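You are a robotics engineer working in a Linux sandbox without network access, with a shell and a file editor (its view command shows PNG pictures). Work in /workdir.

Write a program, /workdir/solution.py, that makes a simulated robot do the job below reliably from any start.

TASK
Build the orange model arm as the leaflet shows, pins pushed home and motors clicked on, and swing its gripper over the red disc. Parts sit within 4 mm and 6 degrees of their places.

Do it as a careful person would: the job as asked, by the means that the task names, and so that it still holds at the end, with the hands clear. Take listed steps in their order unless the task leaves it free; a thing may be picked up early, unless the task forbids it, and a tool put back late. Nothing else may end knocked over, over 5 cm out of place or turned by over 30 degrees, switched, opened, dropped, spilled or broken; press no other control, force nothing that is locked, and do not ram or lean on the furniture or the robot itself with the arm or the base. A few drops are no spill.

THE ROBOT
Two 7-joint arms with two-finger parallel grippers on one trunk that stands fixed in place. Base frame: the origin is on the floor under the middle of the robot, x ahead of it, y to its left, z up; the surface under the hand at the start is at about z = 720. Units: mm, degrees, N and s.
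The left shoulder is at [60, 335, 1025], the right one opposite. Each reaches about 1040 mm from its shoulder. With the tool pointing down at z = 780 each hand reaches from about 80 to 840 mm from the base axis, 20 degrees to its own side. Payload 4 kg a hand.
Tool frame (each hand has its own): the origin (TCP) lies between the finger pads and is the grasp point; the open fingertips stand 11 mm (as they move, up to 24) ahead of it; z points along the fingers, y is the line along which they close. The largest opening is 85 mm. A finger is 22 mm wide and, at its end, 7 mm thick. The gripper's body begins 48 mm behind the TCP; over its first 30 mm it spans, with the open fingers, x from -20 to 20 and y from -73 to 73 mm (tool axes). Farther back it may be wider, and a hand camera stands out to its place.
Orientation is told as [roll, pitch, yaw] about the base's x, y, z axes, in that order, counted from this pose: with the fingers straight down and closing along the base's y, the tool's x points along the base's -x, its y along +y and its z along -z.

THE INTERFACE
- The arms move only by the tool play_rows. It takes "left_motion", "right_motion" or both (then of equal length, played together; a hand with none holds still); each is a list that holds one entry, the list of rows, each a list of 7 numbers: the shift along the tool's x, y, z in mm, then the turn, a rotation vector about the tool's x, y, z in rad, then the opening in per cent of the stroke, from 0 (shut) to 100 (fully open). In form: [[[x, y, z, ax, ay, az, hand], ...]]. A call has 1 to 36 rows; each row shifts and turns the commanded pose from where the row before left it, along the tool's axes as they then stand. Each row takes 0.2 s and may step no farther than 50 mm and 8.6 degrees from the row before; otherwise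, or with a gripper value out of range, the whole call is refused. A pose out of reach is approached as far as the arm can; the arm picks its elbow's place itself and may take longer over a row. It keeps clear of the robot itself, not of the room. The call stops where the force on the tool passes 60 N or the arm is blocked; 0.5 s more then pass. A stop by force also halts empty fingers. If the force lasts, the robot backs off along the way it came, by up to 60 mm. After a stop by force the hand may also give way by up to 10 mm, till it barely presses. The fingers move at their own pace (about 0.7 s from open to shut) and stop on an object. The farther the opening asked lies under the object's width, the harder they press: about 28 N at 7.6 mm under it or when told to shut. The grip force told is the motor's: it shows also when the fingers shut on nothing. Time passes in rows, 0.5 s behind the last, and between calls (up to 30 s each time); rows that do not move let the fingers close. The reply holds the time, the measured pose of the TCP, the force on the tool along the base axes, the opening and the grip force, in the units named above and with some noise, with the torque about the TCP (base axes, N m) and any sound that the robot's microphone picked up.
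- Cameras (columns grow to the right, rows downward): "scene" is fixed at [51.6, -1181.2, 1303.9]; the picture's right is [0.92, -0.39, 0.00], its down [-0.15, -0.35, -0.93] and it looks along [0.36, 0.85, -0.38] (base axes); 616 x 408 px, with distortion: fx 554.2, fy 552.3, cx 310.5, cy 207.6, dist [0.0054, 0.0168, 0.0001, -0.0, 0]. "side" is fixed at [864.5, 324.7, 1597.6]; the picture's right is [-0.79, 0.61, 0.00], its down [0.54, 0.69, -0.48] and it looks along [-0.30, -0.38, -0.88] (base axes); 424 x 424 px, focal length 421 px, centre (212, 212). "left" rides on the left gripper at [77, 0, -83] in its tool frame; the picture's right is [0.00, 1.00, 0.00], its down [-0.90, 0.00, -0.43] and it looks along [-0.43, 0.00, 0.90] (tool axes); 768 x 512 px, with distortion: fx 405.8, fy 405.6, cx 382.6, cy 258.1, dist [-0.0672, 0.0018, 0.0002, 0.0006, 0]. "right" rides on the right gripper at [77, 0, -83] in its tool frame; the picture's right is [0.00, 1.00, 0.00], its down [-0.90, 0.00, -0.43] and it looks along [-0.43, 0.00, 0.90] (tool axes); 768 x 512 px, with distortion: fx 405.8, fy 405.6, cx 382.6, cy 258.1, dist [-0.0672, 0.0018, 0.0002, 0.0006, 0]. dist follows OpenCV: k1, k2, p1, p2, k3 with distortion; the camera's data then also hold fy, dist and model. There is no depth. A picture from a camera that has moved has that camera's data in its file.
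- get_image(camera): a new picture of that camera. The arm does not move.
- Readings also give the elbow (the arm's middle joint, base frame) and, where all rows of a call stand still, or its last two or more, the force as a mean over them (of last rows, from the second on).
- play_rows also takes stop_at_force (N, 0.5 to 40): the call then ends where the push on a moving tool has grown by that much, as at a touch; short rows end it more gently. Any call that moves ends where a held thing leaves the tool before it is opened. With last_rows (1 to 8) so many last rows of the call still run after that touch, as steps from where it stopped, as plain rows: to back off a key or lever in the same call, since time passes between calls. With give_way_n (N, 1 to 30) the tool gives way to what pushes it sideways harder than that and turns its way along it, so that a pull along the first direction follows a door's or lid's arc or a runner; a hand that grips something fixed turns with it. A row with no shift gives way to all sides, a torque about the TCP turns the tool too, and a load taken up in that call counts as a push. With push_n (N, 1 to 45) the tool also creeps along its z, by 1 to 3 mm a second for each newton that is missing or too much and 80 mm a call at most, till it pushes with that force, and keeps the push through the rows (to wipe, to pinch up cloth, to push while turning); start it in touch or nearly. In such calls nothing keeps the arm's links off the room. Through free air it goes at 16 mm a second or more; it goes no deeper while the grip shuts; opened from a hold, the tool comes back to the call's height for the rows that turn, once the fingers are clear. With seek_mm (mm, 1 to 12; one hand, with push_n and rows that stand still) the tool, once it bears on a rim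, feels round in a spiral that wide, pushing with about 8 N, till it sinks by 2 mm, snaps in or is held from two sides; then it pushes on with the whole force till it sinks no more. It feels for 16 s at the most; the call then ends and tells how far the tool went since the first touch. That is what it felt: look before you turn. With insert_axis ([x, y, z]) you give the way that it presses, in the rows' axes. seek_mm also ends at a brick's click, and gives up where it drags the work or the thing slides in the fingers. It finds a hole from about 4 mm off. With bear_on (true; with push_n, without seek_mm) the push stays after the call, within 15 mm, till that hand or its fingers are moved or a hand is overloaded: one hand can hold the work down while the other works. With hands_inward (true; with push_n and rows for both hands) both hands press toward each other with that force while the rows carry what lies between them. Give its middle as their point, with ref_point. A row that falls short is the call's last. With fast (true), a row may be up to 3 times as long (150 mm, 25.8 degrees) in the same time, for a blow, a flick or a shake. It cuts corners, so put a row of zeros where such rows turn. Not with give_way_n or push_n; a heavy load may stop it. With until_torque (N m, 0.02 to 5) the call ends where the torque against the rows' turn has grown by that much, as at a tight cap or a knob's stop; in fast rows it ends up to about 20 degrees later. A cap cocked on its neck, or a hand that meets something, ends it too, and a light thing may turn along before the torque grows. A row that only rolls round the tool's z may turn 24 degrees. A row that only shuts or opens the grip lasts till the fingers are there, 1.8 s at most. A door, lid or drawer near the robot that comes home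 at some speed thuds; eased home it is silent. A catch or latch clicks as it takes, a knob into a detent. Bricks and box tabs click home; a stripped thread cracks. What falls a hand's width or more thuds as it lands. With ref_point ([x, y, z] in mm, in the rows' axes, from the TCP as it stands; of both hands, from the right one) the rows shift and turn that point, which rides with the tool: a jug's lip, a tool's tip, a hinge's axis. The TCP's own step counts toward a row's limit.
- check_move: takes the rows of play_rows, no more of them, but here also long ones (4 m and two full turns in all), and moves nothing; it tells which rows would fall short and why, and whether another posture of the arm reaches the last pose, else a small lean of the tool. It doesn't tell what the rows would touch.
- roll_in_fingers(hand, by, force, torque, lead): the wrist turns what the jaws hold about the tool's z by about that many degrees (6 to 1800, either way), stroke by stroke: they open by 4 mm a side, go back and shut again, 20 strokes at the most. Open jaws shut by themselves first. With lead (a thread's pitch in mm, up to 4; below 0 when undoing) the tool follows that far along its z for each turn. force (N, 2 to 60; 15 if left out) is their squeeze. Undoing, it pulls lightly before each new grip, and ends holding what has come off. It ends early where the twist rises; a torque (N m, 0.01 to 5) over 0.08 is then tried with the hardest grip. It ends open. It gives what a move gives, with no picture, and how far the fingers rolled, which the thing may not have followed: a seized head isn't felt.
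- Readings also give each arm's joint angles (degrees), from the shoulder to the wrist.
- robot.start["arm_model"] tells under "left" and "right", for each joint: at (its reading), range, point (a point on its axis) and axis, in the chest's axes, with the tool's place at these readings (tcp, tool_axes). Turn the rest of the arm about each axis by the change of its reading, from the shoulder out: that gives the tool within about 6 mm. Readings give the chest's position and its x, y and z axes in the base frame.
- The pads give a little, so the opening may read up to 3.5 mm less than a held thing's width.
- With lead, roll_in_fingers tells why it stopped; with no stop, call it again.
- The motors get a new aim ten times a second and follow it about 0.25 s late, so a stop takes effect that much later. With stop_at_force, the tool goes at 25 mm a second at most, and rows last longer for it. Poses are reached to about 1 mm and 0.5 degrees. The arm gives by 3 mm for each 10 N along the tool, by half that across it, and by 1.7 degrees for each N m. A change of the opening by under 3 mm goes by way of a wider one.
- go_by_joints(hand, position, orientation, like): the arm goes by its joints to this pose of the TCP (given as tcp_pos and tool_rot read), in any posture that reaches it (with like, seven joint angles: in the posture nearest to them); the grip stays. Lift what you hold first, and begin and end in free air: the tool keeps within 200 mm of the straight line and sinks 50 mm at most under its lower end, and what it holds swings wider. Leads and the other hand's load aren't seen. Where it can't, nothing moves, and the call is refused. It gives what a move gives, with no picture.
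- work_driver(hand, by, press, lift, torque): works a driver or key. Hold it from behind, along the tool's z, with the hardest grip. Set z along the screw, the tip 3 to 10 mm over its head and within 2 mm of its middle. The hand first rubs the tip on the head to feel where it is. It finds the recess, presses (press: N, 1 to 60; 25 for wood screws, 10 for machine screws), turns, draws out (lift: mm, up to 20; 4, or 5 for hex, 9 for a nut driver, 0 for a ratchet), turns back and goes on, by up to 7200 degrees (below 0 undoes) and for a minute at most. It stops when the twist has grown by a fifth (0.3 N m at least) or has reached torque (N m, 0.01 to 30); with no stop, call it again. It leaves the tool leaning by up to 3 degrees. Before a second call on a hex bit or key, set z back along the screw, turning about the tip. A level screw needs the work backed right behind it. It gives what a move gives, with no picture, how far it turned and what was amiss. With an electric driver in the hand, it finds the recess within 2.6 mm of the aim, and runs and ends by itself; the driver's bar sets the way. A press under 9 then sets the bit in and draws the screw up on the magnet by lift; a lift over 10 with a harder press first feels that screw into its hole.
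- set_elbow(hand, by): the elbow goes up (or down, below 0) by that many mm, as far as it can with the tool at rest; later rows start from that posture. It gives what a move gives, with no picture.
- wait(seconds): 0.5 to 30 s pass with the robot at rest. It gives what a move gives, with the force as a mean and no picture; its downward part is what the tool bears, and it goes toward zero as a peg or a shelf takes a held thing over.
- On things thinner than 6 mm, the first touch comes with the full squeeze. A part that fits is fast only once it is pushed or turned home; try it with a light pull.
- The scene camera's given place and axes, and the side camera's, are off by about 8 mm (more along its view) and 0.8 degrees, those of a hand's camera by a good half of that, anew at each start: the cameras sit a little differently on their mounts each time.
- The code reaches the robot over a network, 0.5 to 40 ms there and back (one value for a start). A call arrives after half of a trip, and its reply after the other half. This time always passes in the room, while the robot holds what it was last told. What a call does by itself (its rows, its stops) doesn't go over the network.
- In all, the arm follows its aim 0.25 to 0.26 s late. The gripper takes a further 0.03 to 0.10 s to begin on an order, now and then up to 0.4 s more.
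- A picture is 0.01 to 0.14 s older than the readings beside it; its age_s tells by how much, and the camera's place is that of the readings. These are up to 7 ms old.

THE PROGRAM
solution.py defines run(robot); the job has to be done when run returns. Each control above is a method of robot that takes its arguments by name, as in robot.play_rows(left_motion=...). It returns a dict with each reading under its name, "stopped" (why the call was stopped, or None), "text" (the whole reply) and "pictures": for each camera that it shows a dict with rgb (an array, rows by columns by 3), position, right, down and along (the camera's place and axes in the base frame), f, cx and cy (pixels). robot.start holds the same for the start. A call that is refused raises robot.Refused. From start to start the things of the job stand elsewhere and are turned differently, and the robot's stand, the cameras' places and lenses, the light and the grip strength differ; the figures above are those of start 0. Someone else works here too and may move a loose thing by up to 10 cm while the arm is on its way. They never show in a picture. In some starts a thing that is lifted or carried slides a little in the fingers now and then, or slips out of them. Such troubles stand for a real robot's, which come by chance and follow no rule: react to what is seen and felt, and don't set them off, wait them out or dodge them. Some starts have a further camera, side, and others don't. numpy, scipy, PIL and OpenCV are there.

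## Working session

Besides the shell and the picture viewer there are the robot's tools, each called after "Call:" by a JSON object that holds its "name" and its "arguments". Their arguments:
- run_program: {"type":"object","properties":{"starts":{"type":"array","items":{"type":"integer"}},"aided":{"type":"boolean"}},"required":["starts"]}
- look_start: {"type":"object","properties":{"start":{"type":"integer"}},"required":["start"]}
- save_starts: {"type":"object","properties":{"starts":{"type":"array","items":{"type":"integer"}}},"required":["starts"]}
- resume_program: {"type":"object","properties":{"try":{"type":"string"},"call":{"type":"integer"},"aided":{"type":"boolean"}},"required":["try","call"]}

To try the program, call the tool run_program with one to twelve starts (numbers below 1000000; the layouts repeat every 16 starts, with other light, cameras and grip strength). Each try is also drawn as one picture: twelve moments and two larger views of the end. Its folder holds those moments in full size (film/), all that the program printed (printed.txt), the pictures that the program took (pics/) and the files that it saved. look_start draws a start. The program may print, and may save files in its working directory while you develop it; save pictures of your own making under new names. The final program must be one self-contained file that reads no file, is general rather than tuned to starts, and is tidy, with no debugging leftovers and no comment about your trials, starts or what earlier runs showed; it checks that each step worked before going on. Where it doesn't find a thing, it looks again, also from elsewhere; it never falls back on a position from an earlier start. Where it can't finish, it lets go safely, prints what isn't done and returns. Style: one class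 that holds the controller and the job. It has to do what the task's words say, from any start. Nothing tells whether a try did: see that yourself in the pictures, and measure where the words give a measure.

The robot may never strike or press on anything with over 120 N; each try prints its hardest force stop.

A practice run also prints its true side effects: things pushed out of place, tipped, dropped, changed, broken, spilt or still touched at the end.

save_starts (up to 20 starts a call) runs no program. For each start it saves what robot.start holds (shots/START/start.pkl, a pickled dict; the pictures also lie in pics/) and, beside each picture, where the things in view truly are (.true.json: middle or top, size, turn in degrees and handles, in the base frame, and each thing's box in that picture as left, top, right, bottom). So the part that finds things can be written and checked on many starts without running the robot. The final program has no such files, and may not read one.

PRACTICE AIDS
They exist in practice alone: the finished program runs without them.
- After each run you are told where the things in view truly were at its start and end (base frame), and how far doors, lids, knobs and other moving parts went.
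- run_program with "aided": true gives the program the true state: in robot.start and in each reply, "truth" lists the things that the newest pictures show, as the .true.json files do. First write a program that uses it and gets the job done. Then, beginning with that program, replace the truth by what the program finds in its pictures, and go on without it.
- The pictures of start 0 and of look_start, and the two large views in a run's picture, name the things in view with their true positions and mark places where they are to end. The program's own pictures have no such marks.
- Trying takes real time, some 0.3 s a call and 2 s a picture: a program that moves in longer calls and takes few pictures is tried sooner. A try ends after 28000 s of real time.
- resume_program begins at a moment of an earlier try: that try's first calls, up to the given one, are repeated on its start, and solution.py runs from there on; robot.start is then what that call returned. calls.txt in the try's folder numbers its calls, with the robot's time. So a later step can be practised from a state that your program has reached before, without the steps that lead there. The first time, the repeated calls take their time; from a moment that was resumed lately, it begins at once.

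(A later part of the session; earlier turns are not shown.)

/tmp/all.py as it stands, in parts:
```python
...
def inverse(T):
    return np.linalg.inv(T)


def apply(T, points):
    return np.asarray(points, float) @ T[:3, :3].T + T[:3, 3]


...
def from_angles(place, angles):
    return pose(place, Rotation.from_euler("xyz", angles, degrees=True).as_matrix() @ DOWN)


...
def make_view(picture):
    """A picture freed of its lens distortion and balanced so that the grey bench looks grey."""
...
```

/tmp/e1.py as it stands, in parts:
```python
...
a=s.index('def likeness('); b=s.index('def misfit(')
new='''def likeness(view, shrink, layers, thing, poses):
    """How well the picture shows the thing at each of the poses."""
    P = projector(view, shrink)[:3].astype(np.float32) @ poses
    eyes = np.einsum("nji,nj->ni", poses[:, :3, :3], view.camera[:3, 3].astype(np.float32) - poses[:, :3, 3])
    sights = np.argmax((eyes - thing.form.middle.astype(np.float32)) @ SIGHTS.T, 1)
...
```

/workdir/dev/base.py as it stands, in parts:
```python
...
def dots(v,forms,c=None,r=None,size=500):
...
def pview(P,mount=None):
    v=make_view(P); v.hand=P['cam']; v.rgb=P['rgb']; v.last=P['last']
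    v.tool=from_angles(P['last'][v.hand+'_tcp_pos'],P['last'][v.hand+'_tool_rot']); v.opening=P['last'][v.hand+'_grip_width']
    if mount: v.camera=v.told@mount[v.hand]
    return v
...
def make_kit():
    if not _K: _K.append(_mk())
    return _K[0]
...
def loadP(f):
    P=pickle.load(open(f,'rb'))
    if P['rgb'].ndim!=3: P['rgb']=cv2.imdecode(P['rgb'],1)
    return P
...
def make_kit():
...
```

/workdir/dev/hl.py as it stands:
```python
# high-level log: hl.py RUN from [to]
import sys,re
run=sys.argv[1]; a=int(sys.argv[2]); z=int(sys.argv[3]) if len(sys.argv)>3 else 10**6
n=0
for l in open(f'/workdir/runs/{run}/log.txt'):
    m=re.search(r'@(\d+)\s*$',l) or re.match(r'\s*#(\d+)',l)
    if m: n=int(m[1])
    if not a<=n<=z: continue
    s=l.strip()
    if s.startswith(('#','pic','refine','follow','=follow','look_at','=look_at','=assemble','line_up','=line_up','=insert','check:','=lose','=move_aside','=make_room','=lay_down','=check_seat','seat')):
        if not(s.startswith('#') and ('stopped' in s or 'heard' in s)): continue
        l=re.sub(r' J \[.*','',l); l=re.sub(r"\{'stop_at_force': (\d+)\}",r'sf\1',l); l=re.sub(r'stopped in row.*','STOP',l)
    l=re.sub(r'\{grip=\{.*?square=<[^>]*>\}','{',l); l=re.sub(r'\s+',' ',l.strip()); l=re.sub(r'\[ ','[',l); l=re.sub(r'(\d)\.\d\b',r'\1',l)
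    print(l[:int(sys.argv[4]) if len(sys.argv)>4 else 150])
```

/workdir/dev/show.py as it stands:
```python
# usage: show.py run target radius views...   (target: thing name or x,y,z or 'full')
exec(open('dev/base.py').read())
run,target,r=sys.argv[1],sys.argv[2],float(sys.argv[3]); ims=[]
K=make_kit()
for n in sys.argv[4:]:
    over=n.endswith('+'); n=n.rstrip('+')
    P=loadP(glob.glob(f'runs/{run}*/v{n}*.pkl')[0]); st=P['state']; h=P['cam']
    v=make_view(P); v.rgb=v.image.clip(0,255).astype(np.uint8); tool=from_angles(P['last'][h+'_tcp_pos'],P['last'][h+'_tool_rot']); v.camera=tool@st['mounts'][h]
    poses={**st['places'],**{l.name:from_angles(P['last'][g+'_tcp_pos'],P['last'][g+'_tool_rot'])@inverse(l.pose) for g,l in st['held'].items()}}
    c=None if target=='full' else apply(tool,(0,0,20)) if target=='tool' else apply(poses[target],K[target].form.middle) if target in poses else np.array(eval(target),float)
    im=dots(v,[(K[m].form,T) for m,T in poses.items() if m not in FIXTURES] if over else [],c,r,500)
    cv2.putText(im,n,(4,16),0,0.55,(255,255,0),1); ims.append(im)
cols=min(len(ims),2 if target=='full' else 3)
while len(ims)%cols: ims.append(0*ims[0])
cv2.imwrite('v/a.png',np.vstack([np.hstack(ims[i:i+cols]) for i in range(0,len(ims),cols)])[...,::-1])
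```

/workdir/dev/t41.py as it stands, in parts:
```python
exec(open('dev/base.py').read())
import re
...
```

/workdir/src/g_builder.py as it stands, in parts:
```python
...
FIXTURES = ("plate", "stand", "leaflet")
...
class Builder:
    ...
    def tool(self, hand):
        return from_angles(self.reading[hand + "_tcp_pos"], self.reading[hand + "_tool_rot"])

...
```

```bash
cd /workdir && grep "^ *#590\|^ *#591\|^ *#562\|^ *#56[01]" runs/023_start2/log.txt | cut -c1-520; python3 dev/show.py 023_start2 "(580,-80,915)" 90 563 563+ 580+ 594 598 598+; grep -h "heard" runs/022_start3[2-6]/log.txt | sed 's/ J \[.*//' | cut -c1-330 | sed 's/^ *//' | head -24
```

```text
     #560 1047s/1.8 r 2  [581.1, -81.5, 912.6] [-0.7, 0.7, -116.1] F [-0.25, 0.52, 0.19] w 51.6 0.1 J [ 20  43 -10  69   6  69  34]
     #561 1048s/0.8 r 3  [581.5, -81.3, 936.8] [-0.7, 0.7, -116.1] F [-0.4, -0.6, -0.7] w 51.6 0.1 J [ 20  42 -10  66   6  72  34]
     #562 1049s/1.1 r 3  [581.1, -81.4, 982.2] [-0.7, 0.8, -116.1] F [-0.6, 0.4, -0.1] w 51.6 0.0 J [ 20  40 -11  61   6  79  35]
       #590 1090s/5.8 l 3 {'push_n': 14, 'seek_mm': 4, 'insert_axis': [0.25, 0.0, 0.97]} [582.8, -76.4, 956.5] [-0.9, -15.3, -86.9] F [-0.4, 0.57, 5.5] w 23.5 24.3 the left tool went since the first touch: [0.2, -0.9, -0.6] heard: snap stopped in row 3 (left hand): it sank and bears again, or is held from two sides; the commanded pose is now the measured one J [  29   47   -6   54   -9   71 -124]
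     #591 1091s/3.5 l 5  [583.5, -75.1, 981.1] [-0.9, -15.2, -86.8] F [-0.6, 1.2, -1.4] w 23.5 24.6 J [  29   46   -6   50   -9   75 -124]
#165 246s/2.3 l 3 {'stop_at_force': 6} [588.7, 39.8, 811.4] [-0.2, 0.6, -114.9] F [-0.6, -0.4, 1.9] w 23.7 31.4 heard: snap
#338 513s/2.6 r 3 {'stop_at_force': 6} [581.7, 24.9, 954.1] [-1.7, 1.6, 6.4] F [0.0, 0.3, 3.8] w 23.5 32.2 heard: snap
#178 262s/3.6 r 5 {'stop_at_force': 6} [688.2, -14.5, 811.0] [0.2, 15.7, -114.3] F [-1.6, 0.2, 4.3] w 23.4 34.8 heard: snap
#368 550s/2.3 l 3 {'stop_at_force': 6} [678.8, -25.1, 956.7] [0.5, 15.1, 111.3] F [0.7, -0.7, 1.1] w 24.0 34.8 heard: snap
#175 262s/2.5 r 3 {'stop_at_force': 6} [591.1, -58.2, 816.7] [-0.4, 1.0, 65.0] F [0.2, 0.6, -1.0] w 24.1 40.0 heard: snap stopped in row 3 (right hand): the force on the tool changed by as much as was asked; the commanded pose now lies on the row's line, as far along as the tool got
#365 558s/2.2 l 3 {'stop_at_force': 6} [579.8, -76.1, 957.3] [0.3, 15.8, 95.0] F [0.8, 1.1, 2.7] w 24.1 40.1 heard: snap
#166 253s/4.2 l 5 {'stop_at_force': 6} [589.2, 140.4, 811.2] [-0.3, -0.1, 65.0] F [0.2, 0.3, 0.1] w 24.1 29.7 heard: snap stopped in row 5 (left hand): the force on the tool changed by as much as was asked; the commanded pose now lies on the row's line, as far along as the tool got
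#377 595s/3.8 l 4 {'stop_at_force': 6} [579.4, 120.1, 954.2] [0.2, 2.1, 97.9] F [0.5, 2.2, 5.0] w 23.9 29.5 heard: snap
#169 260s/2.2 l 3 {'stop_at_force': 6} [589.5, 39.1, 810.4] [0.0, 1.1, -114.6] F [-2.0, -1.2, 3.7] w 24.0 34.1 heard: snap
#343 545s/3.6 r 3 {'stop_at_force': 6} [580.8, 22.8, 953.1] [-0.7, 0.2, -70.7] F [0.3, -1.2, 3.5] w 23.8 33.8 heard: snap
```

View /workdir/v/a.png

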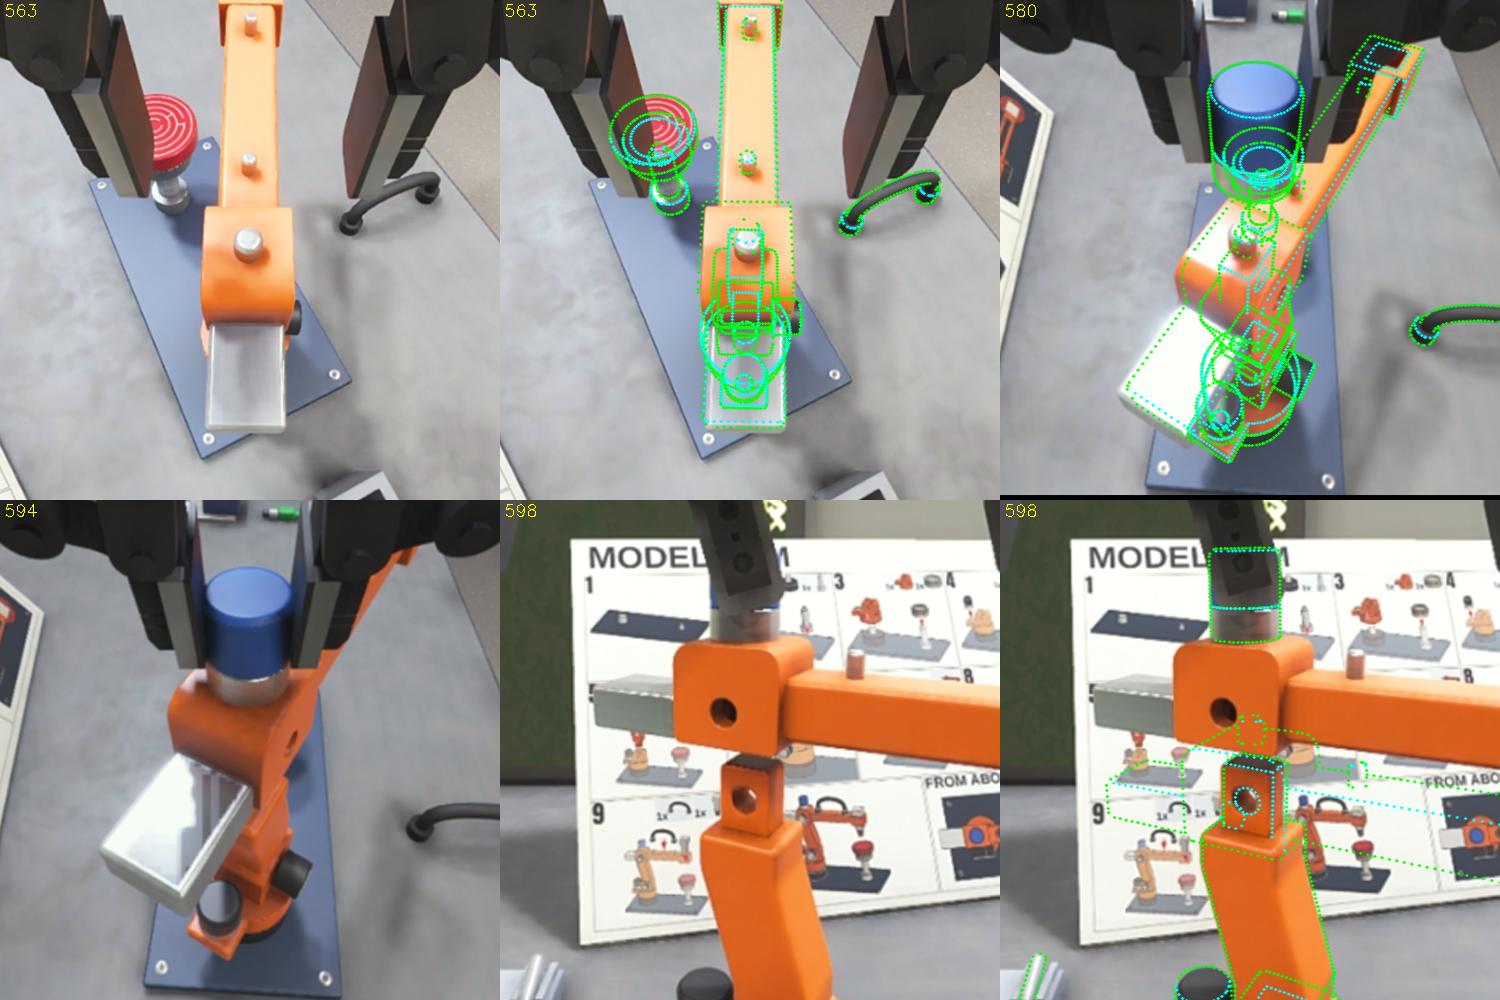

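```bash
cd /workdir && echo ---5; python3 dev/hl.py 023_start5 0 9999 130| awk '/DROP shoulder/{f=1} f' | head -24; echo ---6; python3 dev/hl.py 023_start6 0 9999 130 | awk '/DROP conduit/{f=1} f' | head -20;  echo ---7; python3 dev/hl.py 023_start7 0 9999 130 | awk '/DROP elbow/{f=1} f' | head -24; echo ---9; python3 dev/hl.py 023_start9 0 9999 130 | awk '/DROP cradle/{f=1} f' | head -44
```

```text
---5
>> DROP shoulder pin 7 21 [602. 116. 874.]
>> The shoulder pin slipped out of the fingers.
assemble( shoulder pin ) @278
find( shoulder pin ) @278
recognise( shoulder pin [v282l] ) = {pose=<[678 107 736] [0. -0. 0]> score=0.81 share=1.00} cpu 7
recognise( shoulder pin [v282l v285l] ) = {pose=<[678 106 736] [0. 0. 1]> score=0.81 share=1.41} cpu 7
lose( elbow pin ) @285
=find None cpu 19
assemble( shoulder pin ) @285
find( elbow pin ) @285
recognise( elbow pin [v288l] ) = {pose=<[678 106 736] [0. -0. -0]> score=0.85 share=1.00} cpu 4
recognise( elbow pin [v288l v291l] ) = {pose=<[678 106 736] [0. -0. 0]> score=0.87 share=1.41} cpu 4
=find None cpu 10
assemble( shoulder pin ) @291
plan_passing( shoulder pin left ) = None cpu 0
plan_passing( shoulder pin right ) = None cpu 0
plan( shoulder pin <[603 17 796] [-90. -0 -116]> ) = None cpu 24
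plan( shoulder pin <[603 17 796] [-90. -0 -116]> ) = None cpu 2
move_aside( shoulder pin ) @291
make_room( shoulder pin <[678 106 736] [0. 0. 1]> [] ) @291
move_aside( elbow pin [shoulder pin] ) @291
make_room( elbow pin <[678 106 736] [0. -0. 0]> [shoulder pin] ) @291
>> Stopped: there is no room for the hand at the elbow pin.
>> Not done: the shoulder pin; the forearm; the blue motor; the elbow pin; the conduit; the gripper; the swing over the disc.
---6
>> DROP conduit 12 23 [613. -107. 999.]
#460 735s/5 r 23 [596, 0, 996] [0, -0, 64] F [0.17, 0.23, -0] w 0 30 heard: thud
>> The conduit slipped out of the fingers.
assemble( conduit ) @460
find( conduit ) @460
recognise( conduit [v464r] ) = {pose=<[423 362 730] [96 -0. -176]> score=0.41 share=0.56} cpu 2
recognise( conduit [v464r v470l] ) = {pose=<[516 394. 719] [-0. 0. -1]> score=0.44 share=0.71} cpu 2
recognise( conduit [v470l v475r] ) = {pose=<[480 -257 730] [96 -0. 175]> score=0.88 share=0.84} cpu 4
recognise( conduit [v470l v475r v479r] ) = {pose=<[480. -257 730] [96 -0. 175]> score=0.86 share=1.31} cpu 3
=find None cpu 18
assemble( conduit ) @479
plan_passing( conduit left ) = None cpu 0
plan_passing( conduit right ) = None cpu 0
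plan( conduit <[596 -0 910] [0 -0 -114]> ) = None cpu 1
plan( conduit <[596 -0 910] [0 -0 -114]> ) = None cpu 0
move_aside( conduit ) @479
make_room( conduit <[480. -257 730] [96 -0. 175]> [] ) @479
>> Stopped: there is no room for the hand at the conduit.
>> Not done: the conduit; the gripper; the swing over the disc.
>> built 11 real 1517 robot 1190
---7
>> DROP elbow pin 1 25 [673. 214. 844.]
>> The elbow pin slipped out of the fingers.
assemble( elbow pin ) @448
find( elbow pin ) @448
recognise( elbow pin [v452l] ) = {pose=<[598 135 731] [22 90. -89]> score=0.64 share=1.00} cpu 4
recognise( elbow pin [v452l v455l] ) = {pose=<[599 136 730] [180. 77 68]> score=0.66 share=1.41} cpu 12
=find None cpu 19
assemble( elbow pin ) @455
plan_passing( elbow pin left ) = None cpu 0
plan_passing( elbow pin right ) = None cpu 0
plan( elbow pin <[560 32 898] [-89 -0 -116]> ) = None cpu 28
plan( elbow pin <[560 32 898] [-89 -0 -116]> ) = None cpu 4
move_aside( elbow pin ) @455
make_room( elbow pin <[599 136 730] [180. 77 68]> [] ) @455
>> Stopped: there is no room for the hand at the elbow pin.
>> Not done: the elbow pin; the conduit; the gripper; the swing over the disc.
>> built 10 real 1630 robot 1186
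---9
>> DROP cradle 2 19 [765. -385. 857.]
>> The cradle slipped out of the fingers.
assemble( cradle ) @189
find( cradle ) @189
recognise( cradle [v193r] ) = {pose=<[338 -96 743. ] [179 90. 93]> score=0.34 share=1.00} cpu 5
recognise( cradle [v193r v196r] ) = {pose=<[619 129 740] [-178. -4 179]> score=0.26 share=1.00} cpu 7
recognise( cradle [v193r v196r v202l] ) = {pose=<[860 122. 743. ] [-180. 90. -56]> score=0.58 share=0.65} cpu 3
recognise( cradle [v202l v207r] ) = {pose=<[860 122. 743. ] [-180. 90. -56]> score=0.58 share=0.65} cpu 5
recognise( cradle [v202l v207r v212l] ) = {pose=<[835 -328. 743. ] [2 90. 82]> score=0.35 share=0.63} cpu 5
recognise( cradle [v212l v217r] ) = {pose=<[596 88 743] [-180. 85 73]> score=0.34 share=1.00} cpu 6
recognise( cradle [v217r v220r] ) = {pose=<[783 -178 743. ] [-177 90. 176]> score=0.37 share=1.00} cpu 3
recognise( cradle [v217r v220r v223r] ) = {pose=<[837 -320 743. ] [0 90. 87]> score=0.34 share=1.02} cpu 6
recognise( cradle [v223r v226r] ) = {pose=<[352 -363 743. ] [173 90. -6. ]> score=0.34 share=1.00} cpu 5
recognise( cradle [v226r v229r] ) = {pose=<[776 -412 743. ] [-22 90. 86]> score=0.82 share=1.11} cpu 2
recognise( cradle [v226r v229r v232r] ) = {pose=<[776 -412 743. ] [-165 90. -55]> score=0.78 share=1.49} cpu 4
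=find None cpu 166
assemble( cradle ) @232
plan( cradle <[575 -134 789] [-0 -0 -90]> ) = {hand=right pick={ pose=<[769 -392 753] [180. 45. 109]> opening=65.60 hover=70.00 co
take( right cradle { pose=<[769 -392 753] [180. 45. 109]> opening=65.60 hover=70.00 cost=1.65 twin=<[0. 0. 0.] [0. 0. 180.]>} ) @2
=take True cpu 1
insert( cradle right { pose=<[572 -143 813] [-179 -27 75]> opening=65.60 hover=70.00 cost=0.62 twin=<[0. 0. 0.] [0. 0. -15.]>} ) @
push_in( cradle right <[573 -143 813] [-179 -30 75]> [0. 0. -1.] ) @250
#251 556s/3 r 4 sf6 [574, -142, 818] [0, 30, -104] F [0, 1, 0] w 45 29 STOP
#254 559s/2 r 4 sf6 [573, -143, 819] [0, 30, -104] F [0, 0, 0] w 45 29 STOP
=push_in 5.30 cpu 0
assemble( cradle ) @256
insert( cradle right { pose=<[583 -139 813] [-180. -29 150]> opening=65.60 hover=70.00 cost=0.73 twin=<[0. 0. 0.] [0. 0. 60.]>} ) 
push_in( cradle right <[583 -139 815] [-179 -27 150]> [0. -0. -1.] ) @269
#270 602s/2 r 4 sf6 [583, -139, 819] [-0, 27, -30] F [-0, 0, 1] w 45 30 STOP
#273 605s/3 r 4 sf6 [582, -140, 819] [-0, 27, -29] F [0, 0, 0] w 45 29 STOP
=push_in 4.53 cpu 0
assemble( cradle ) @275
insert( cradle right { pose=<[578. -143 815] [-179 -27 105]> opening=65.60 hover=70.00 cost=0.60 twin=<[0. 0. 0.] [0. 0. 15.]>} ) 
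assemble( cradle ) @283
insert( cradle right { pose=<[581 -145 809] [-179 -51 120]> opening=65.60 hover=70.00 cost=2.15 twin=<[0. 0. 0.] [0. 0. 30.]>} ) @
push_in( cradle right <[579 -145 811] [-179 -49 120]> [0. 0. -1.] ) @294
#295 654s/2 r 4 sf6 [579, -145, 814] [-0, 49, -59] F [0, 0, 0] w 45 29 STOP
#298 657s/2 r 4 sf6 [579, -146, 814] [-0, 49, -59] F [-1, -0, 1] w 45 29 STOP
=push_in 3.58 cpu 0
assemble( cradle ) @300
insert( cradle right { pose=<[581 -145 811] [-179 -49 120]> opening=65.60 hover=70.00 cost=1.98 twin=<[0. 0. 0.] [0. 0. 30.]>} ) @
push_in( cradle right <[582 -145 811] [-179 -45 120]> [-0. 0. -1.] ) @313
#314 694s/3 r 4 sf6 [582, -145, 815] [0, 45, -58] F [0, 0, 0] w 45 29 STOP
#317 697s/2 r 4 sf6 [583, -145, 815] [0, 45, -59] F [0, 0, -0] w 45 30 STOP
```

```bash
cd /workdir && echo ---12; python3 dev/hl.py 023_start12 0 9999 130| awk '/DROP disc/{f=1} f' | head -22; echo ---13; python3 dev/hl.py 023_start13 0 9999 130 | awk '/DROP black/{f=1} f' | head -60
```

```text
---12
>> DROP disc 12 41 [659. -331. 863.]
#199 314s/9 r 36 [622, -135, 862] [0, 0, -89] F [0, 0, 0] w 0 22 heard: thud
>> The disc slipped out of the fingers.
assemble( disc ) @199
find( disc ) @199
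recognise( disc [v203r] ) = {pose=<[745 -277. 719] [0. -0. 11]> score=0.27 share=1.00} cpu 3
recognise( disc [v203r v207r] ) = {pose=<[731 -262 738] [-180. 0. 178]> score=0.75 share=1.09} cpu 12
recognise( disc [v203r v207r v210r] ) = {pose=<[711 -255 748] [177 90. 169]> score=0.42 share=1.59} cpu 10
=find None cpu 31
assemble( disc ) @210
plan_passing( disc left ) = None cpu 0
plan_passing( disc right ) = {hand=right pick={ pose=<[728. -261 742] [-179 -2 152. ]> opening=78 hover=70.00 cost=0.50 twin=<[0. 
plan( disc <[625 -134 802] [0 -0 -89]> ) = {hand=right pick={ pose=<[728. -261 742] [-179 -2 152. ]> opening=78 hover=70.00 cost=0
take( right disc { pose=<[728. -261 742] [-179 -2 152. ]> opening=78 hover=70.00 cost=0.50 twin=<[0. 0. 0.] [0. 0. 30.]>} ) @210
=take True cpu 1
plan_passing( disc right ) = {hand=right pick={ cost=0} taken={pose=<[-0. -8 20] [180. -45. 90.]> width=58 cost=0.00 spares=[20 13
pass_over( right {hand=right pick={ cost=0} taken={pose=<[-0. -8 20] [180. -45. 90.]> width=58 cost=0.00 spares=[20 13 7] square=<
=pass_over True cpu 2
assemble( disc ) @239
insert( disc left { pose=<[625 -125 822] [-179 -45 -89]> opening=78 hover=70.00 cost=2.76 twin=<[0. 0. 0.] [0. 0. -90.]>} ) @239
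assemble( disc ) @242
insert( disc left { pose=<[625 -124 829] [-179 -49 -90]> opening=78 hover=70.00 cost=2.99 twin=<[0. 0. 0.] [0. 0. -90.]>} ) @242
---13
>> DROP black motor 1 17 [741. -86. 875.]
>> The black motor slipped out of the fingers.
assemble( black motor ) @223
find( black motor ) @223
recognise( black motor [v227r] ) = {pose=<[752 -78 731] [7 90. 2. ]> score=0.79 share=1.00} cpu 3
recognise( black motor [v227r v230r] ) = {pose=<[752 -78 731] [10 90. 4]> score=0.82 share=1.41} cpu 11
=find None cpu 17
assemble( black motor ) @230
plan_passing( black motor left ) = None cpu 0
plan_passing( black motor right ) = None cpu 5
plan( black motor <[639 39 776] [-0 0 -115]> ) = None cpu 28
plan( black motor <[639 39 776] [-0 0 -115]> ) = None cpu 1
move_aside( black motor ) @230
take( right black motor { pose=<[767. -79 748] [-180. -15. -5]> opening=44 hover=70.00 cost=1.80 twin=<[0. 0. 0.] [0. 0. 180.]>} )
=take True cpu 0
lay_down( right ) @242
#246 632s/3 r 7 sf4 [496, -162, 748] [-0, 12, 90] F [0, -0, 0] w 23 29 STOP
assemble( black motor ) @250
plan_passing( black motor left ) = None cpu 5
plan_passing( black motor right ) = None cpu 12
plan( black motor <[639 39 776] [-0 0 -115]> ) = None cpu 29
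plan( black motor <[639 39 776] [-0 0 -115]> ) = None cpu 5
move_aside( black motor ) @250
take( right black motor { pose=<[496 -157 746] [180. -0. -90]> opening=44 hover=70.00 cost=1.00 twin=<[0. 0. 0.] [0. 0. 0.]>} ) @2
=take True cpu 0
lay_down( right ) @261
#265 678s/3 r 7 sf4 [493, -157, 747] [-0, -2, 90] F [0, 0, 0] w 23 28 STOP
assemble( black motor ) @269
plan_passing( black motor left ) = None cpu 9
plan_passing( black motor right ) = None cpu 12
plan( black motor <[639 39 776] [-0 0 -115]> ) = None cpu 40
plan( black motor <[639 39 776] [-0 0 -115]> ) = None cpu 6
move_aside( black motor ) @269
take( right black motor { pose=<[494 -155 746] [-180. -0. -90]> opening=44 hover=70.00 cost=1.00 twin=<[0. 0. 0.] [0. 0. 0.]>} ) @
=take True cpu 0
lay_down( right ) @278
#282 724s/3 r 8 sf4 [494, -156, 746] [-0, -3, 89] F [0, 1, -0] w 23 28 STOP
assemble( black motor ) @286
plan_passing( black motor left ) = None cpu 8
plan_passing( black motor right ) = None cpu 24
plan( black motor <[639 39 776] [-0 0 -115]> ) = None cpu 53
plan( black motor <[639 39 776] [-0 0 -115]> ) = None cpu 10
move_aside( black motor ) @286
take( right black motor { pose=<[494 -155 746] [-180. -0. -90.]> opening=44 hover=70.00 cost=1.00 twin=<[0. 0. 0.] [0. 0. 0.]>} ) 
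=take True cpu 0
lay_down( right ) @296
#300 770s/3 r 7 sf4 [494, -155, 746] [-0, -3, 90] F [0, 0, 0] w 23 29 STOP
assemble( black motor ) @304
plan_passing( black motor left ) = None cpu 6
plan_passing( black motor right ) = None cpu 15
plan( black motor <[639 39 776] [-0 0 -115]> ) = None cpu 35
plan( black motor <[639 39 776] [-0 0 -115]> ) = None cpu 7
move_aside( black motor ) @304
take( right black motor { pose=<[494 -153 746] [180. -0. -89]> opening=44 hover=70.00 cost=1.00 twin=<[0. 0. 0.] [0. 0. 0.]>} ) @3
=take True cpu 0
lay_down( right ) @315
#319 817s/2 r 7 sf4 [493, -156, 747] [-0, -2, 90] F [-0, 0, 0] w 23 28 STOP
lose( black motor ) @323
assemble( black motor ) @323
find( black motor ) @323
```

```bash
cd /workdir && cat > dev/multi.py <<'E'
# multi.py run:target:radius:view ...  (tiles from several runs)
exec(open('dev/base.py').read())
K=make_kit(); ims=[]
for arg in sys.argv[1:]:
    run,target,r,n=arg.split(':'); over=n.endswith('+'); n=n.rstrip('+')
    P=loadP(glob.glob(f'runs/{run}/v{n}*.pkl')[0]); st=P['state']; h=P['cam']
    v=make_view(P); v.rgb=v.image.clip(0,255).astype(np.uint8); tool=from_angles(P['last'][h+'_tcp_pos'],P['last'][h+'_tool_rot']); v.camera=tool@st['mounts'][h]
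    poses={**st['places'],**{l.name:from_angles(P['last'][g+'_tcp_pos'],P['last'][g+'_tool_rot'])@inverse(l.pose) for g,l in st['held'].items()}}
    c=apply(tool,(0,0,20)) if target=='tool' else apply(poses[target],K[target].form.middle) if target in poses else np.array(eval(target),float)
    im=dots(v,[(K[m].form,T) for m,T in poses.items() if m not in FIXTURES] if over else [],c,float(r),380)
    cv2.putText(im,run[4:]+' '+n,(4,16),0,0.55,(255,255,0),1); ims.append(im)
cols=min(len(ims),4)
while len(ims)%cols: ims.append(0*ims[0])
cv2.imwrite('v/a.png',np.vstack([np.hstack(ims[i:i+cols]) for i in range(0,len(ims),cols)])[...,::-1])
E
ls runs/023_start9/v2[2-5]*; ls runs/023_start12/v2[0-6]*; python3 dev/multi.py "023_start5:(675,125,735):70:285" "023_start7:(597,129,731):70:455" "023_start9:(776,-412,743):45:229" "023_start9:(776,-412,743):45:232" "023_start9:tool:45:243" "023_start12:(731,-262,730):50:207" "023_start12:(731,-262,730):50:210" "023_start4:(496,168,750):80:117" "023_start6:(482,-234,728):70:479" "023_start12:(625,-134,810):50:242"  "023_start1:(740,-349,730):50:285"
```

```text
runs/023_start9/v220r.pkl
runs/023_start9/v223r.pkl
runs/023_start9/v226r.pkl
runs/023_start9/v229r.pkl
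runs/023_start9/v232r.pkl
runs/023_start9/v236r.pkl
runs/023_start9/v242r.pkl
runs/023_start9/v245r.pkl
runs/023_start9/v259r.pkl
runs/023_start12/v203r.pkl
runs/023_start12/v207r.pkl
runs/023_start12/v210r.pkl
runs/023_start12/v214r.pkl
runs/023_start12/v221r.pkl
runs/023_start12/v225r.pkl
runs/023_start12/v228l.pkl
runs/023_start12/v242l.pkl
runs/023_start12/v245l.pkl
runs/023_start12/v253l.pkl
runs/023_start12/v259r.pkl
runs/023_start12/v266r.pklTraceback (most recent call last):
  File "/workdir/dev/multi.py", line 6, in <module>
    P=loadP(glob.glob(f'runs/{run}/v{n}*.pkl')[0]); st=P['state']; h=P['cam']
            ~~~~~~~~~~~~~~~~~~~~~~~~~~~~~~~~~~^^^
IndexError: list index out of range
```

View /workdir/v/a.png

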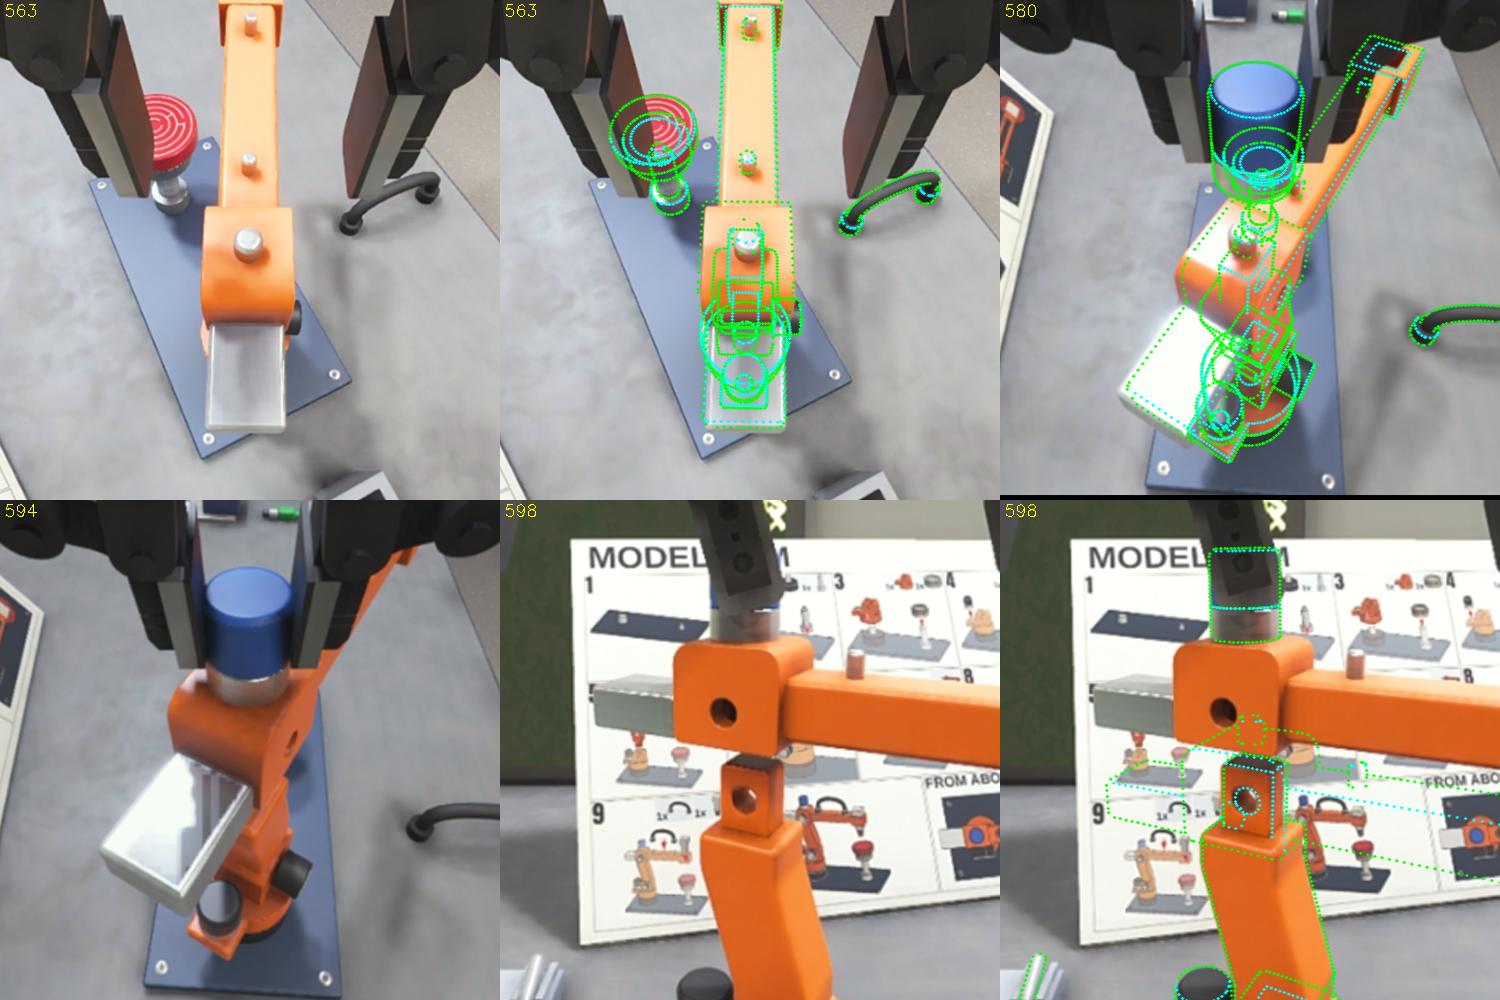

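```bash
cd /workdir && ls && wc -l src/*.py && cat src/a_geometry.py src/b_arm.py
```

```text
dev
pics
runs
shots
solution.py
src
start0
v
   250 src/a_geometry.py
    67 src/b_arm.py
   138 src/c_vision.py
   118 src/d_parts.py
   117 src/e_kit.py
   233 src/f_search.py
   291 src/g_builder.py
   246 src/h_seeing.py
   160 src/i_planning.py
   380 src/j_handling.py
    84 src/k_job.py
  2084 total
import contextlib
import functools
import itertools
from types import SimpleNamespace

import cv2
import numpy as np
from scipy.spatial import ConvexHull, cKDTree
from scipy.spatial.transform import Rotation

X, Y, Z = np.eye(3)


# ---------------------------------------------------------------- rigid poses (4 x 4, mm)

def unit(v):
    v = np.asarray(v, float)
    return v / np.maximum(np.linalg.norm(v, axis=-1, keepdims=True), 1e-12)


def pose(place=(0, 0, 0), axes=None):
    T = np.eye(4)
    T[:3, 3] = place
    if axes is not None:
        T[:3, :3] = axes
    return T


def shift(x=0.0, y=0.0, z=0.0):
    return pose((x, y, z))


def turn(axis, degrees):
    return pose(axes=Rotation.from_rotvec(unit(axis) * np.radians(degrees)).as_matrix())


def inverse(T):
    return np.linalg.inv(T)


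def apply(T, points):
    return np.asarray(points, float) @ T[:3, :3].T + T[:3, 3]


def from_step(step):
    """The pose of a shift (mm) and a rotation vector (rad)."""
    return pose(step[:3], Rotation.from_rotvec(step[3:6]).as_matrix())


def to_step(T):
    return np.r_[T[:3, 3], Rotation.from_matrix(T[:3, :3]).as_rotvec()]


def apart(A, B):
    """Distance (mm) and angle (degrees) between two poses."""
    step = to_step(inverse(A) @ B)
    return np.linalg.norm(step[:3]), np.degrees(np.linalg.norm(step[3:]))


def angle(a, b):
    return np.degrees(np.arccos(np.clip(np.sum(unit(a) * unit(b), -1), -1, 1)))


def aligned(a, b):
    """The least rotation that takes direction a to direction b."""
    axis = np.cross(a, b)
    if np.linalg.norm(axis) < 1e-9:
        axis = np.cross(a, X if abs(unit(a)[0]) < 0.9 else Y)
    return turn(axis, angle(a, b))


def heading(v):
    return np.degrees(np.arctan2(v[1], v[0]))


# ---------------------------------------------------------------- shapes made of convex solids

def extent(points):
    middle = (points.min(0) + points.max(0)) / 2
    return dict(points=points, middle=middle, reach=points.max(0) - middle,
                radius=np.linalg.norm(points - middle, axis=1).max())


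def solid(points, paint, creased=True):
    """A convex solid: its face planes and its edges with the normals on either side."""
    points = np.asarray(points, float)
    hull = ConvexHull(points)
    normals = hull.equations[:, :3]
    face, corner = np.nonzero(hull.neighbors > np.arange(len(normals))[:, None])
    other = hull.neighbors[face, corner]
    bend = np.sum(normals[face] * normals[other], 1)
    keep = (bend < 0.99999) & (creased | (bend > 0.5))
    face, corner, other, bend = face[keep], corner[keep], other[keep], bend[keep]
    ends = [points[hull.simplices[face, (corner + k) % 3]] for k in (1, 2)]
    crease = np.select([bend < 0.5, bend < 0.75], [1.0, 0.25]) * creased
    planes = hull.equations[np.unique(hull.equations.round(4), axis=0, return_index=True)[1]]
    return SimpleNamespace(planes=planes, faces=points[hull.simplices], paint=paint, crease=crease,
                           edges=np.stack(ends + [normals[face], normals[other]], 1), **extent(points[hull.vertices]))


def block(xs, ys, zs, paint, bevel=0.0):
    corners = np.array(list(itertools.product(xs, ys, zs)), float)
    if bevel:
        out = np.sign(corners - corners.mean(0))
        ball = unit([v for v in itertools.product((0, 1), repeat=3) if any(v)])
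        corners = (corners[:, None] + bevel * out[:, None] * (ball - 1)).reshape(-1, 3)
    return solid(corners, paint)


def circle(radius, z=0.0, at=(0, 0)):
    a = np.linspace(0, 2 * np.pi, 32 if radius > 13 else 20 if radius > 4.5 else 12, endpoint=False)
    radius = radius * 2 / (1 + np.cos(a[1] / 2))
    return np.c_[at[0] + radius * np.cos(a), at[1] + radius * np.sin(a), np.full(len(a), float(z))]


def drum(radius, zs, paint, top=0.0, foot=0.0, at=(0, 0)):
    """An upright cylinder whose upper and lower rims may be rounded."""
    rim = circle(radius)
    rings = []
    for z, bevel, way in ((zs[0], foot, 1), (zs[1], top, -1)):
        for a in np.radians([0, 45, 90] if bevel else [0]):
            rings.append(rim * (1 - bevel * (1 - np.cos(a)) / radius) + (*at, z + way * bevel * (1 - np.sin(a))))
    return solid(np.vstack(rings), paint)


def slab(profile, ys, paint):
    """A profile in x and z, drawn out along y."""
    return solid([(x, y, z) for x, z in profile for y in ys], paint)


def arched(xs, zs, top, foot=0.0):
    """A rectangular profile with rounded upper and lower corners."""
    return [(x - sx * r * (1 - np.cos(a)), z - sz * r * (1 - np.sin(a)))
            for x, sx in zip(xs, (-1, 1)) for z, sz, r in zip(zs, (-1, 1), (foot, top))
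            for a in np.linspace(0, np.pi / 2, 5 if r else 1)]


def mark(loop, normal):
    """A closed line on a face: the rim of a hole, a screw head, a change of colour."""
    loop = np.asarray(loop, float)
    normals = np.tile(normal, (len(loop), 1))
    return np.stack([loop, np.roll(loop, -1, 0), normals, normals], 1)


def window(xs, ys, z, way=1):
    return mark([(xs[0], ys[0], z), (xs[1], ys[0], z), (xs[1], ys[1], z), (xs[0], ys[1], z)], way * Z)


def bore(radius, x, z, half_width):
    """Both rims of a hole along y."""
    return np.vstack([mark(circle(radius, y, (x, z))[:, [0, 2, 1]], np.sign(y) * Y)
                      for y in (-half_width, half_width)])


def shape(solids, marks=()):
    edges = [s.edges for s in solids] + list(marks)
    owner = np.concatenate([np.full(len(e), k if k < len(solids) else -1) for k, e in enumerate(edges)])
    crease = np.concatenate([s.crease for s in solids] + [np.ones(len(m)) for m in marks])
    return SimpleNamespace(solids=solids, edges=np.vstack(edges), owner=owner, crease=crease,
                           **extent(np.vstack([s.points for s in solids])))


def hidden(form, points, eye, owner=None, margin=-0.1):
    """Which points the shape, grown by the margin, hides from the eye."""
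    covered = np.zeros(len(points), bool)
    lengths = np.linalg.norm(eye - points, axis=1)
    rays = (points - eye) / lengths[:, None]

    def passes(body):
        offset = body.middle - eye
        along = rays @ offset
        nearest = np.minimum(np.maximum(along, 0), lengths)
        return offset @ offset - nearest * (2 * along - nearest) < (body.radius + 2 * abs(margin)) ** 2

    for k, s in enumerate(form.solids if passes(form).any() else ()):
        near = ~covered & passes(s)
        if owner is not None:
            near &= owner != k
        if near.any():
            slope = s.planes[:, :3] @ rays[near].T + 1e-9
            t = (margin - s.planes @ np.r_[eye, 1])[:, None] / slope
            enter = np.maximum(np.where(slope < 0, t, 0).max(0), 0)
            covered[near] = enter < np.minimum(np.where(slope > 0, t, np.inf).min(0), lengths[near])
    return covered


def outline(form, eye, spacing):
    """Evenly spaced points on the edges of a shape that are seen from the eye."""
    a, b, n1, n2 = form.edges.transpose(1, 0, 2)
    sight = eye - (a + b) / 2
    front1, front2 = np.sum(n1 * sight, 1) > 0, np.sum(n2 * sight, 1) > 0
    rim = front1 != front2
    sight = unit(sight)
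    grazing = np.clip(np.minimum(np.sum(n1 * sight, 1), np.sum(n2 * sight, 1)) * 5 - 0.5, 0, 1)
    weight = np.where(rim, 1.0, form.crease * grazing)
    seen = np.nonzero(weight > 0)[0]
    lengths = np.linalg.norm(np.cross(b[seen] - a[seen], sight[seen]), axis=1) + 1e-9
    ends = np.cumsum(lengths)
    stations = np.arange(spacing / 2, ends[-1], spacing)
    k = np.searchsorted(ends, stations)
    edge = seen[k]
    points = b[edge] + ((ends[k] - stations) / lengths[k])[:, None] * (a[edge] - b[edge])
    shown = ~hidden(form, points, eye, form.owner[edge])
    edge = edge[shown]
    return SimpleNamespace(points=points[shown], along=unit(b[edge] - a[edge]), outward=n1[edge] + n2[edge],
                           rim=rim[edge], weight=weight[edge], owner=form.owner[edge])


def skin(form, spacing):
    """Points spread over the surface of a shape, with the paint at each."""
    spots, paints = [], []
    for s in form.solids:
        points = [s.points]
        for corners in s.faces:
            sides = np.linalg.norm(np.roll(corners, 1, 0) - np.roll(corners, 2, 0), axis=1)
            apex, left, right = np.roll(corners, -sides.argmin(), 0)
            base = np.linspace(left, right, int(1.5 * sides.min() / spacing) + 2)
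            points.append(np.linspace(apex, base, int(1.5 * sides.max() / spacing) + 2).reshape(-1, 3))
        points = np.vstack(points)
        spots.append(points[np.unique(np.round(points / spacing) @ (1, 1e3, 1e6), return_index=True)[1]])
        paints += [s.paint] * len(spots[-1])
    return np.vstack(spots), np.array(paints)


def gap(form, T, points, limit):
    """The least distance, up to the limit, from a shape at pose T to any of the points."""
    def around(body, columns):
        near = abs(columns - body.middle[:, None]) < body.reach[:, None] + max(limit, 0)
        return columns[:, near[0] & near[1] & near[2]]

    columns = around(form, T[:3, :3].T @ points.T - (T[:3, 3] @ T[:3, :3])[:, None])
    for s in form.solids if columns.size else ():
        near = around(s, columns)
        if near.size:
            limit = min(limit, (s.planes[:, :3] @ near + s.planes[:, 3:]).max(0).min())
    return limit


def least_gap(form, T, clouds, limit):
    """The same, to several clouds of points."""
    beyond = abs(apply(inverse(T), [cloud.middle for cloud in clouds] or np.zeros((0, 3))) - form.middle) - form.reach
    for cloud, away in zip(clouds, np.linalg.norm(np.maximum(beyond, 0), axis=1)):
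        if away < cloud.radius + limit:
            limit = gap(form, T, cloud.points, limit)
    return limit


def placed(body, T):
    """The points on a body at pose T, with a ball around them."""
    return SimpleNamespace(points=apply(T, body.cloud), middle=apply(T, body.form.middle), radius=body.form.radius)


# ---------------------------------------------------------------- the robot's arms

DOWN = np.diag([-1.0, 1.0, -1.0])
SIDE = {"left": 1, "right": -1}
CAMERA = pose((77, 0, -83), np.array([Y, unit((-0.903, 0, -0.43)), unit((-0.43, 0, 0.903))]).T)
SWIVELS = np.radians(np.arange(-30, 101, 10))
USUAL = 5


def from_angles(place, angles):
    return pose(place, Rotation.from_euler("xyz", angles, degrees=True).as_matrix() @ DOWN)


def to_angles(T):
    return Rotation.from_matrix(T[:3, :3] @ DOWN).as_euler("xyz", degrees=True)


def measure_arm(start, hand):
    """Shoulder, link lengths and joint ranges of an arm."""
    model = start["arm_model"][hand]
    point = np.array(model["point"])
    return SimpleNamespace(side=SIDE[hand], limits=np.array(model["range"]),
                           shoulder=np.array(start["chest position"]) + point[1] @ np.array(start["chest axes"]),
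                           upper=np.linalg.norm(point[3] - point[1]), fore=np.linalg.norm(point[5] - point[3]),
                           hand=np.linalg.norm(model["tcp"] - point[5]))


def postures(arm, poses):
    """For each tool pose and each swivel of the elbow: joint angles, elbow, and degrees left to the nearest limit."""
    poses = np.reshape(poses, (-1, 1, 4, 4))
    mirror = np.array([1, arm.side, 1])
    tool_x, tool_z = poses[..., :3, 0] * mirror, poses[..., :3, 2] * mirror
    wrist = (poses[..., :3, 3] - arm.shoulder) * mirror - arm.hand * tool_z
    span = np.linalg.norm(wrist, axis=-1, keepdims=True)
    ahead = wrist / span
    out = unit(np.cross(Z, ahead))
    along = np.minimum((span ** 2 + arm.upper ** 2 - arm.fore ** 2) / (2 * span), arm.upper - 1e-3)
    elbow = along * ahead + np.sqrt(np.maximum(arm.upper ** 2 - along ** 2, 0)) * (
        np.cos(SWIVELS)[:, None] * np.cross(ahead, out) + np.sin(SWIVELS)[:, None] * out)
    link, across, angles = Z, Y, []
    for following in (unit(elbow), unit(wrist - elbow), tool_z):
        hinge = unit(np.cross(link, following))
        angles.append(np.arctan2(np.sum(np.cross(across, hinge) * link, -1), np.sum(across * hinge, -1)))
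        angles.append(np.arccos(np.clip(np.sum(link * following, -1), -1, 1)))
        link, across = following, hinge
    hinge = np.cross(tool_x, tool_z)
    angles.append(np.arctan2(np.sum(np.cross(across, hinge) * link, -1), np.sum(across * hinge, -1)))
    joints = np.degrees(np.stack(angles, -1)) * (-1, 1, 1, 1, 1, 1, 1)
    room = np.minimum(joints - arm.limits[:, 0], arm.limits[:, 1] - joints).min(-1)
    room = np.minimum(room, (arm.upper + arm.fore - 6 - span[..., 0]) / 2)
    room = np.minimum(room, np.minimum(joints[..., 5], joints[..., 1] + 8) - 6)
    return SimpleNamespace(joints=joints, elbow=elbow * mirror + arm.shoulder, room=room)


def between(A, B, count, long_way=False):
    """Poses from A (left out) to B: the tool's axis tips the short way while the tool rolls about it."""
    tip = to_step(aligned(A[:3, 2], B[:3, 2]))
    roll = to_step(inverse(from_step(tip) @ pose(axes=A[:3, :3])) @ pose(axes=B[:3, :3]))[5]
    roll -= 2 * np.pi * np.sign(roll) * long_way
    parts = np.arange(1, count + 1)[:, None] / count
    poses = np.tile(np.eye(4), (count, 1, 1))
    poses[:, :3, :3] = (Rotation.from_rotvec(parts * tip[3:]).as_matrix() @ A[:3, :3]
                        @ Rotation.from_rotvec(parts * roll * Z).as_matrix())
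    poses[:, :3, 3] = A[:3, 3] + parts * (B[:3, 3] - A[:3, 3])
    return poses
```

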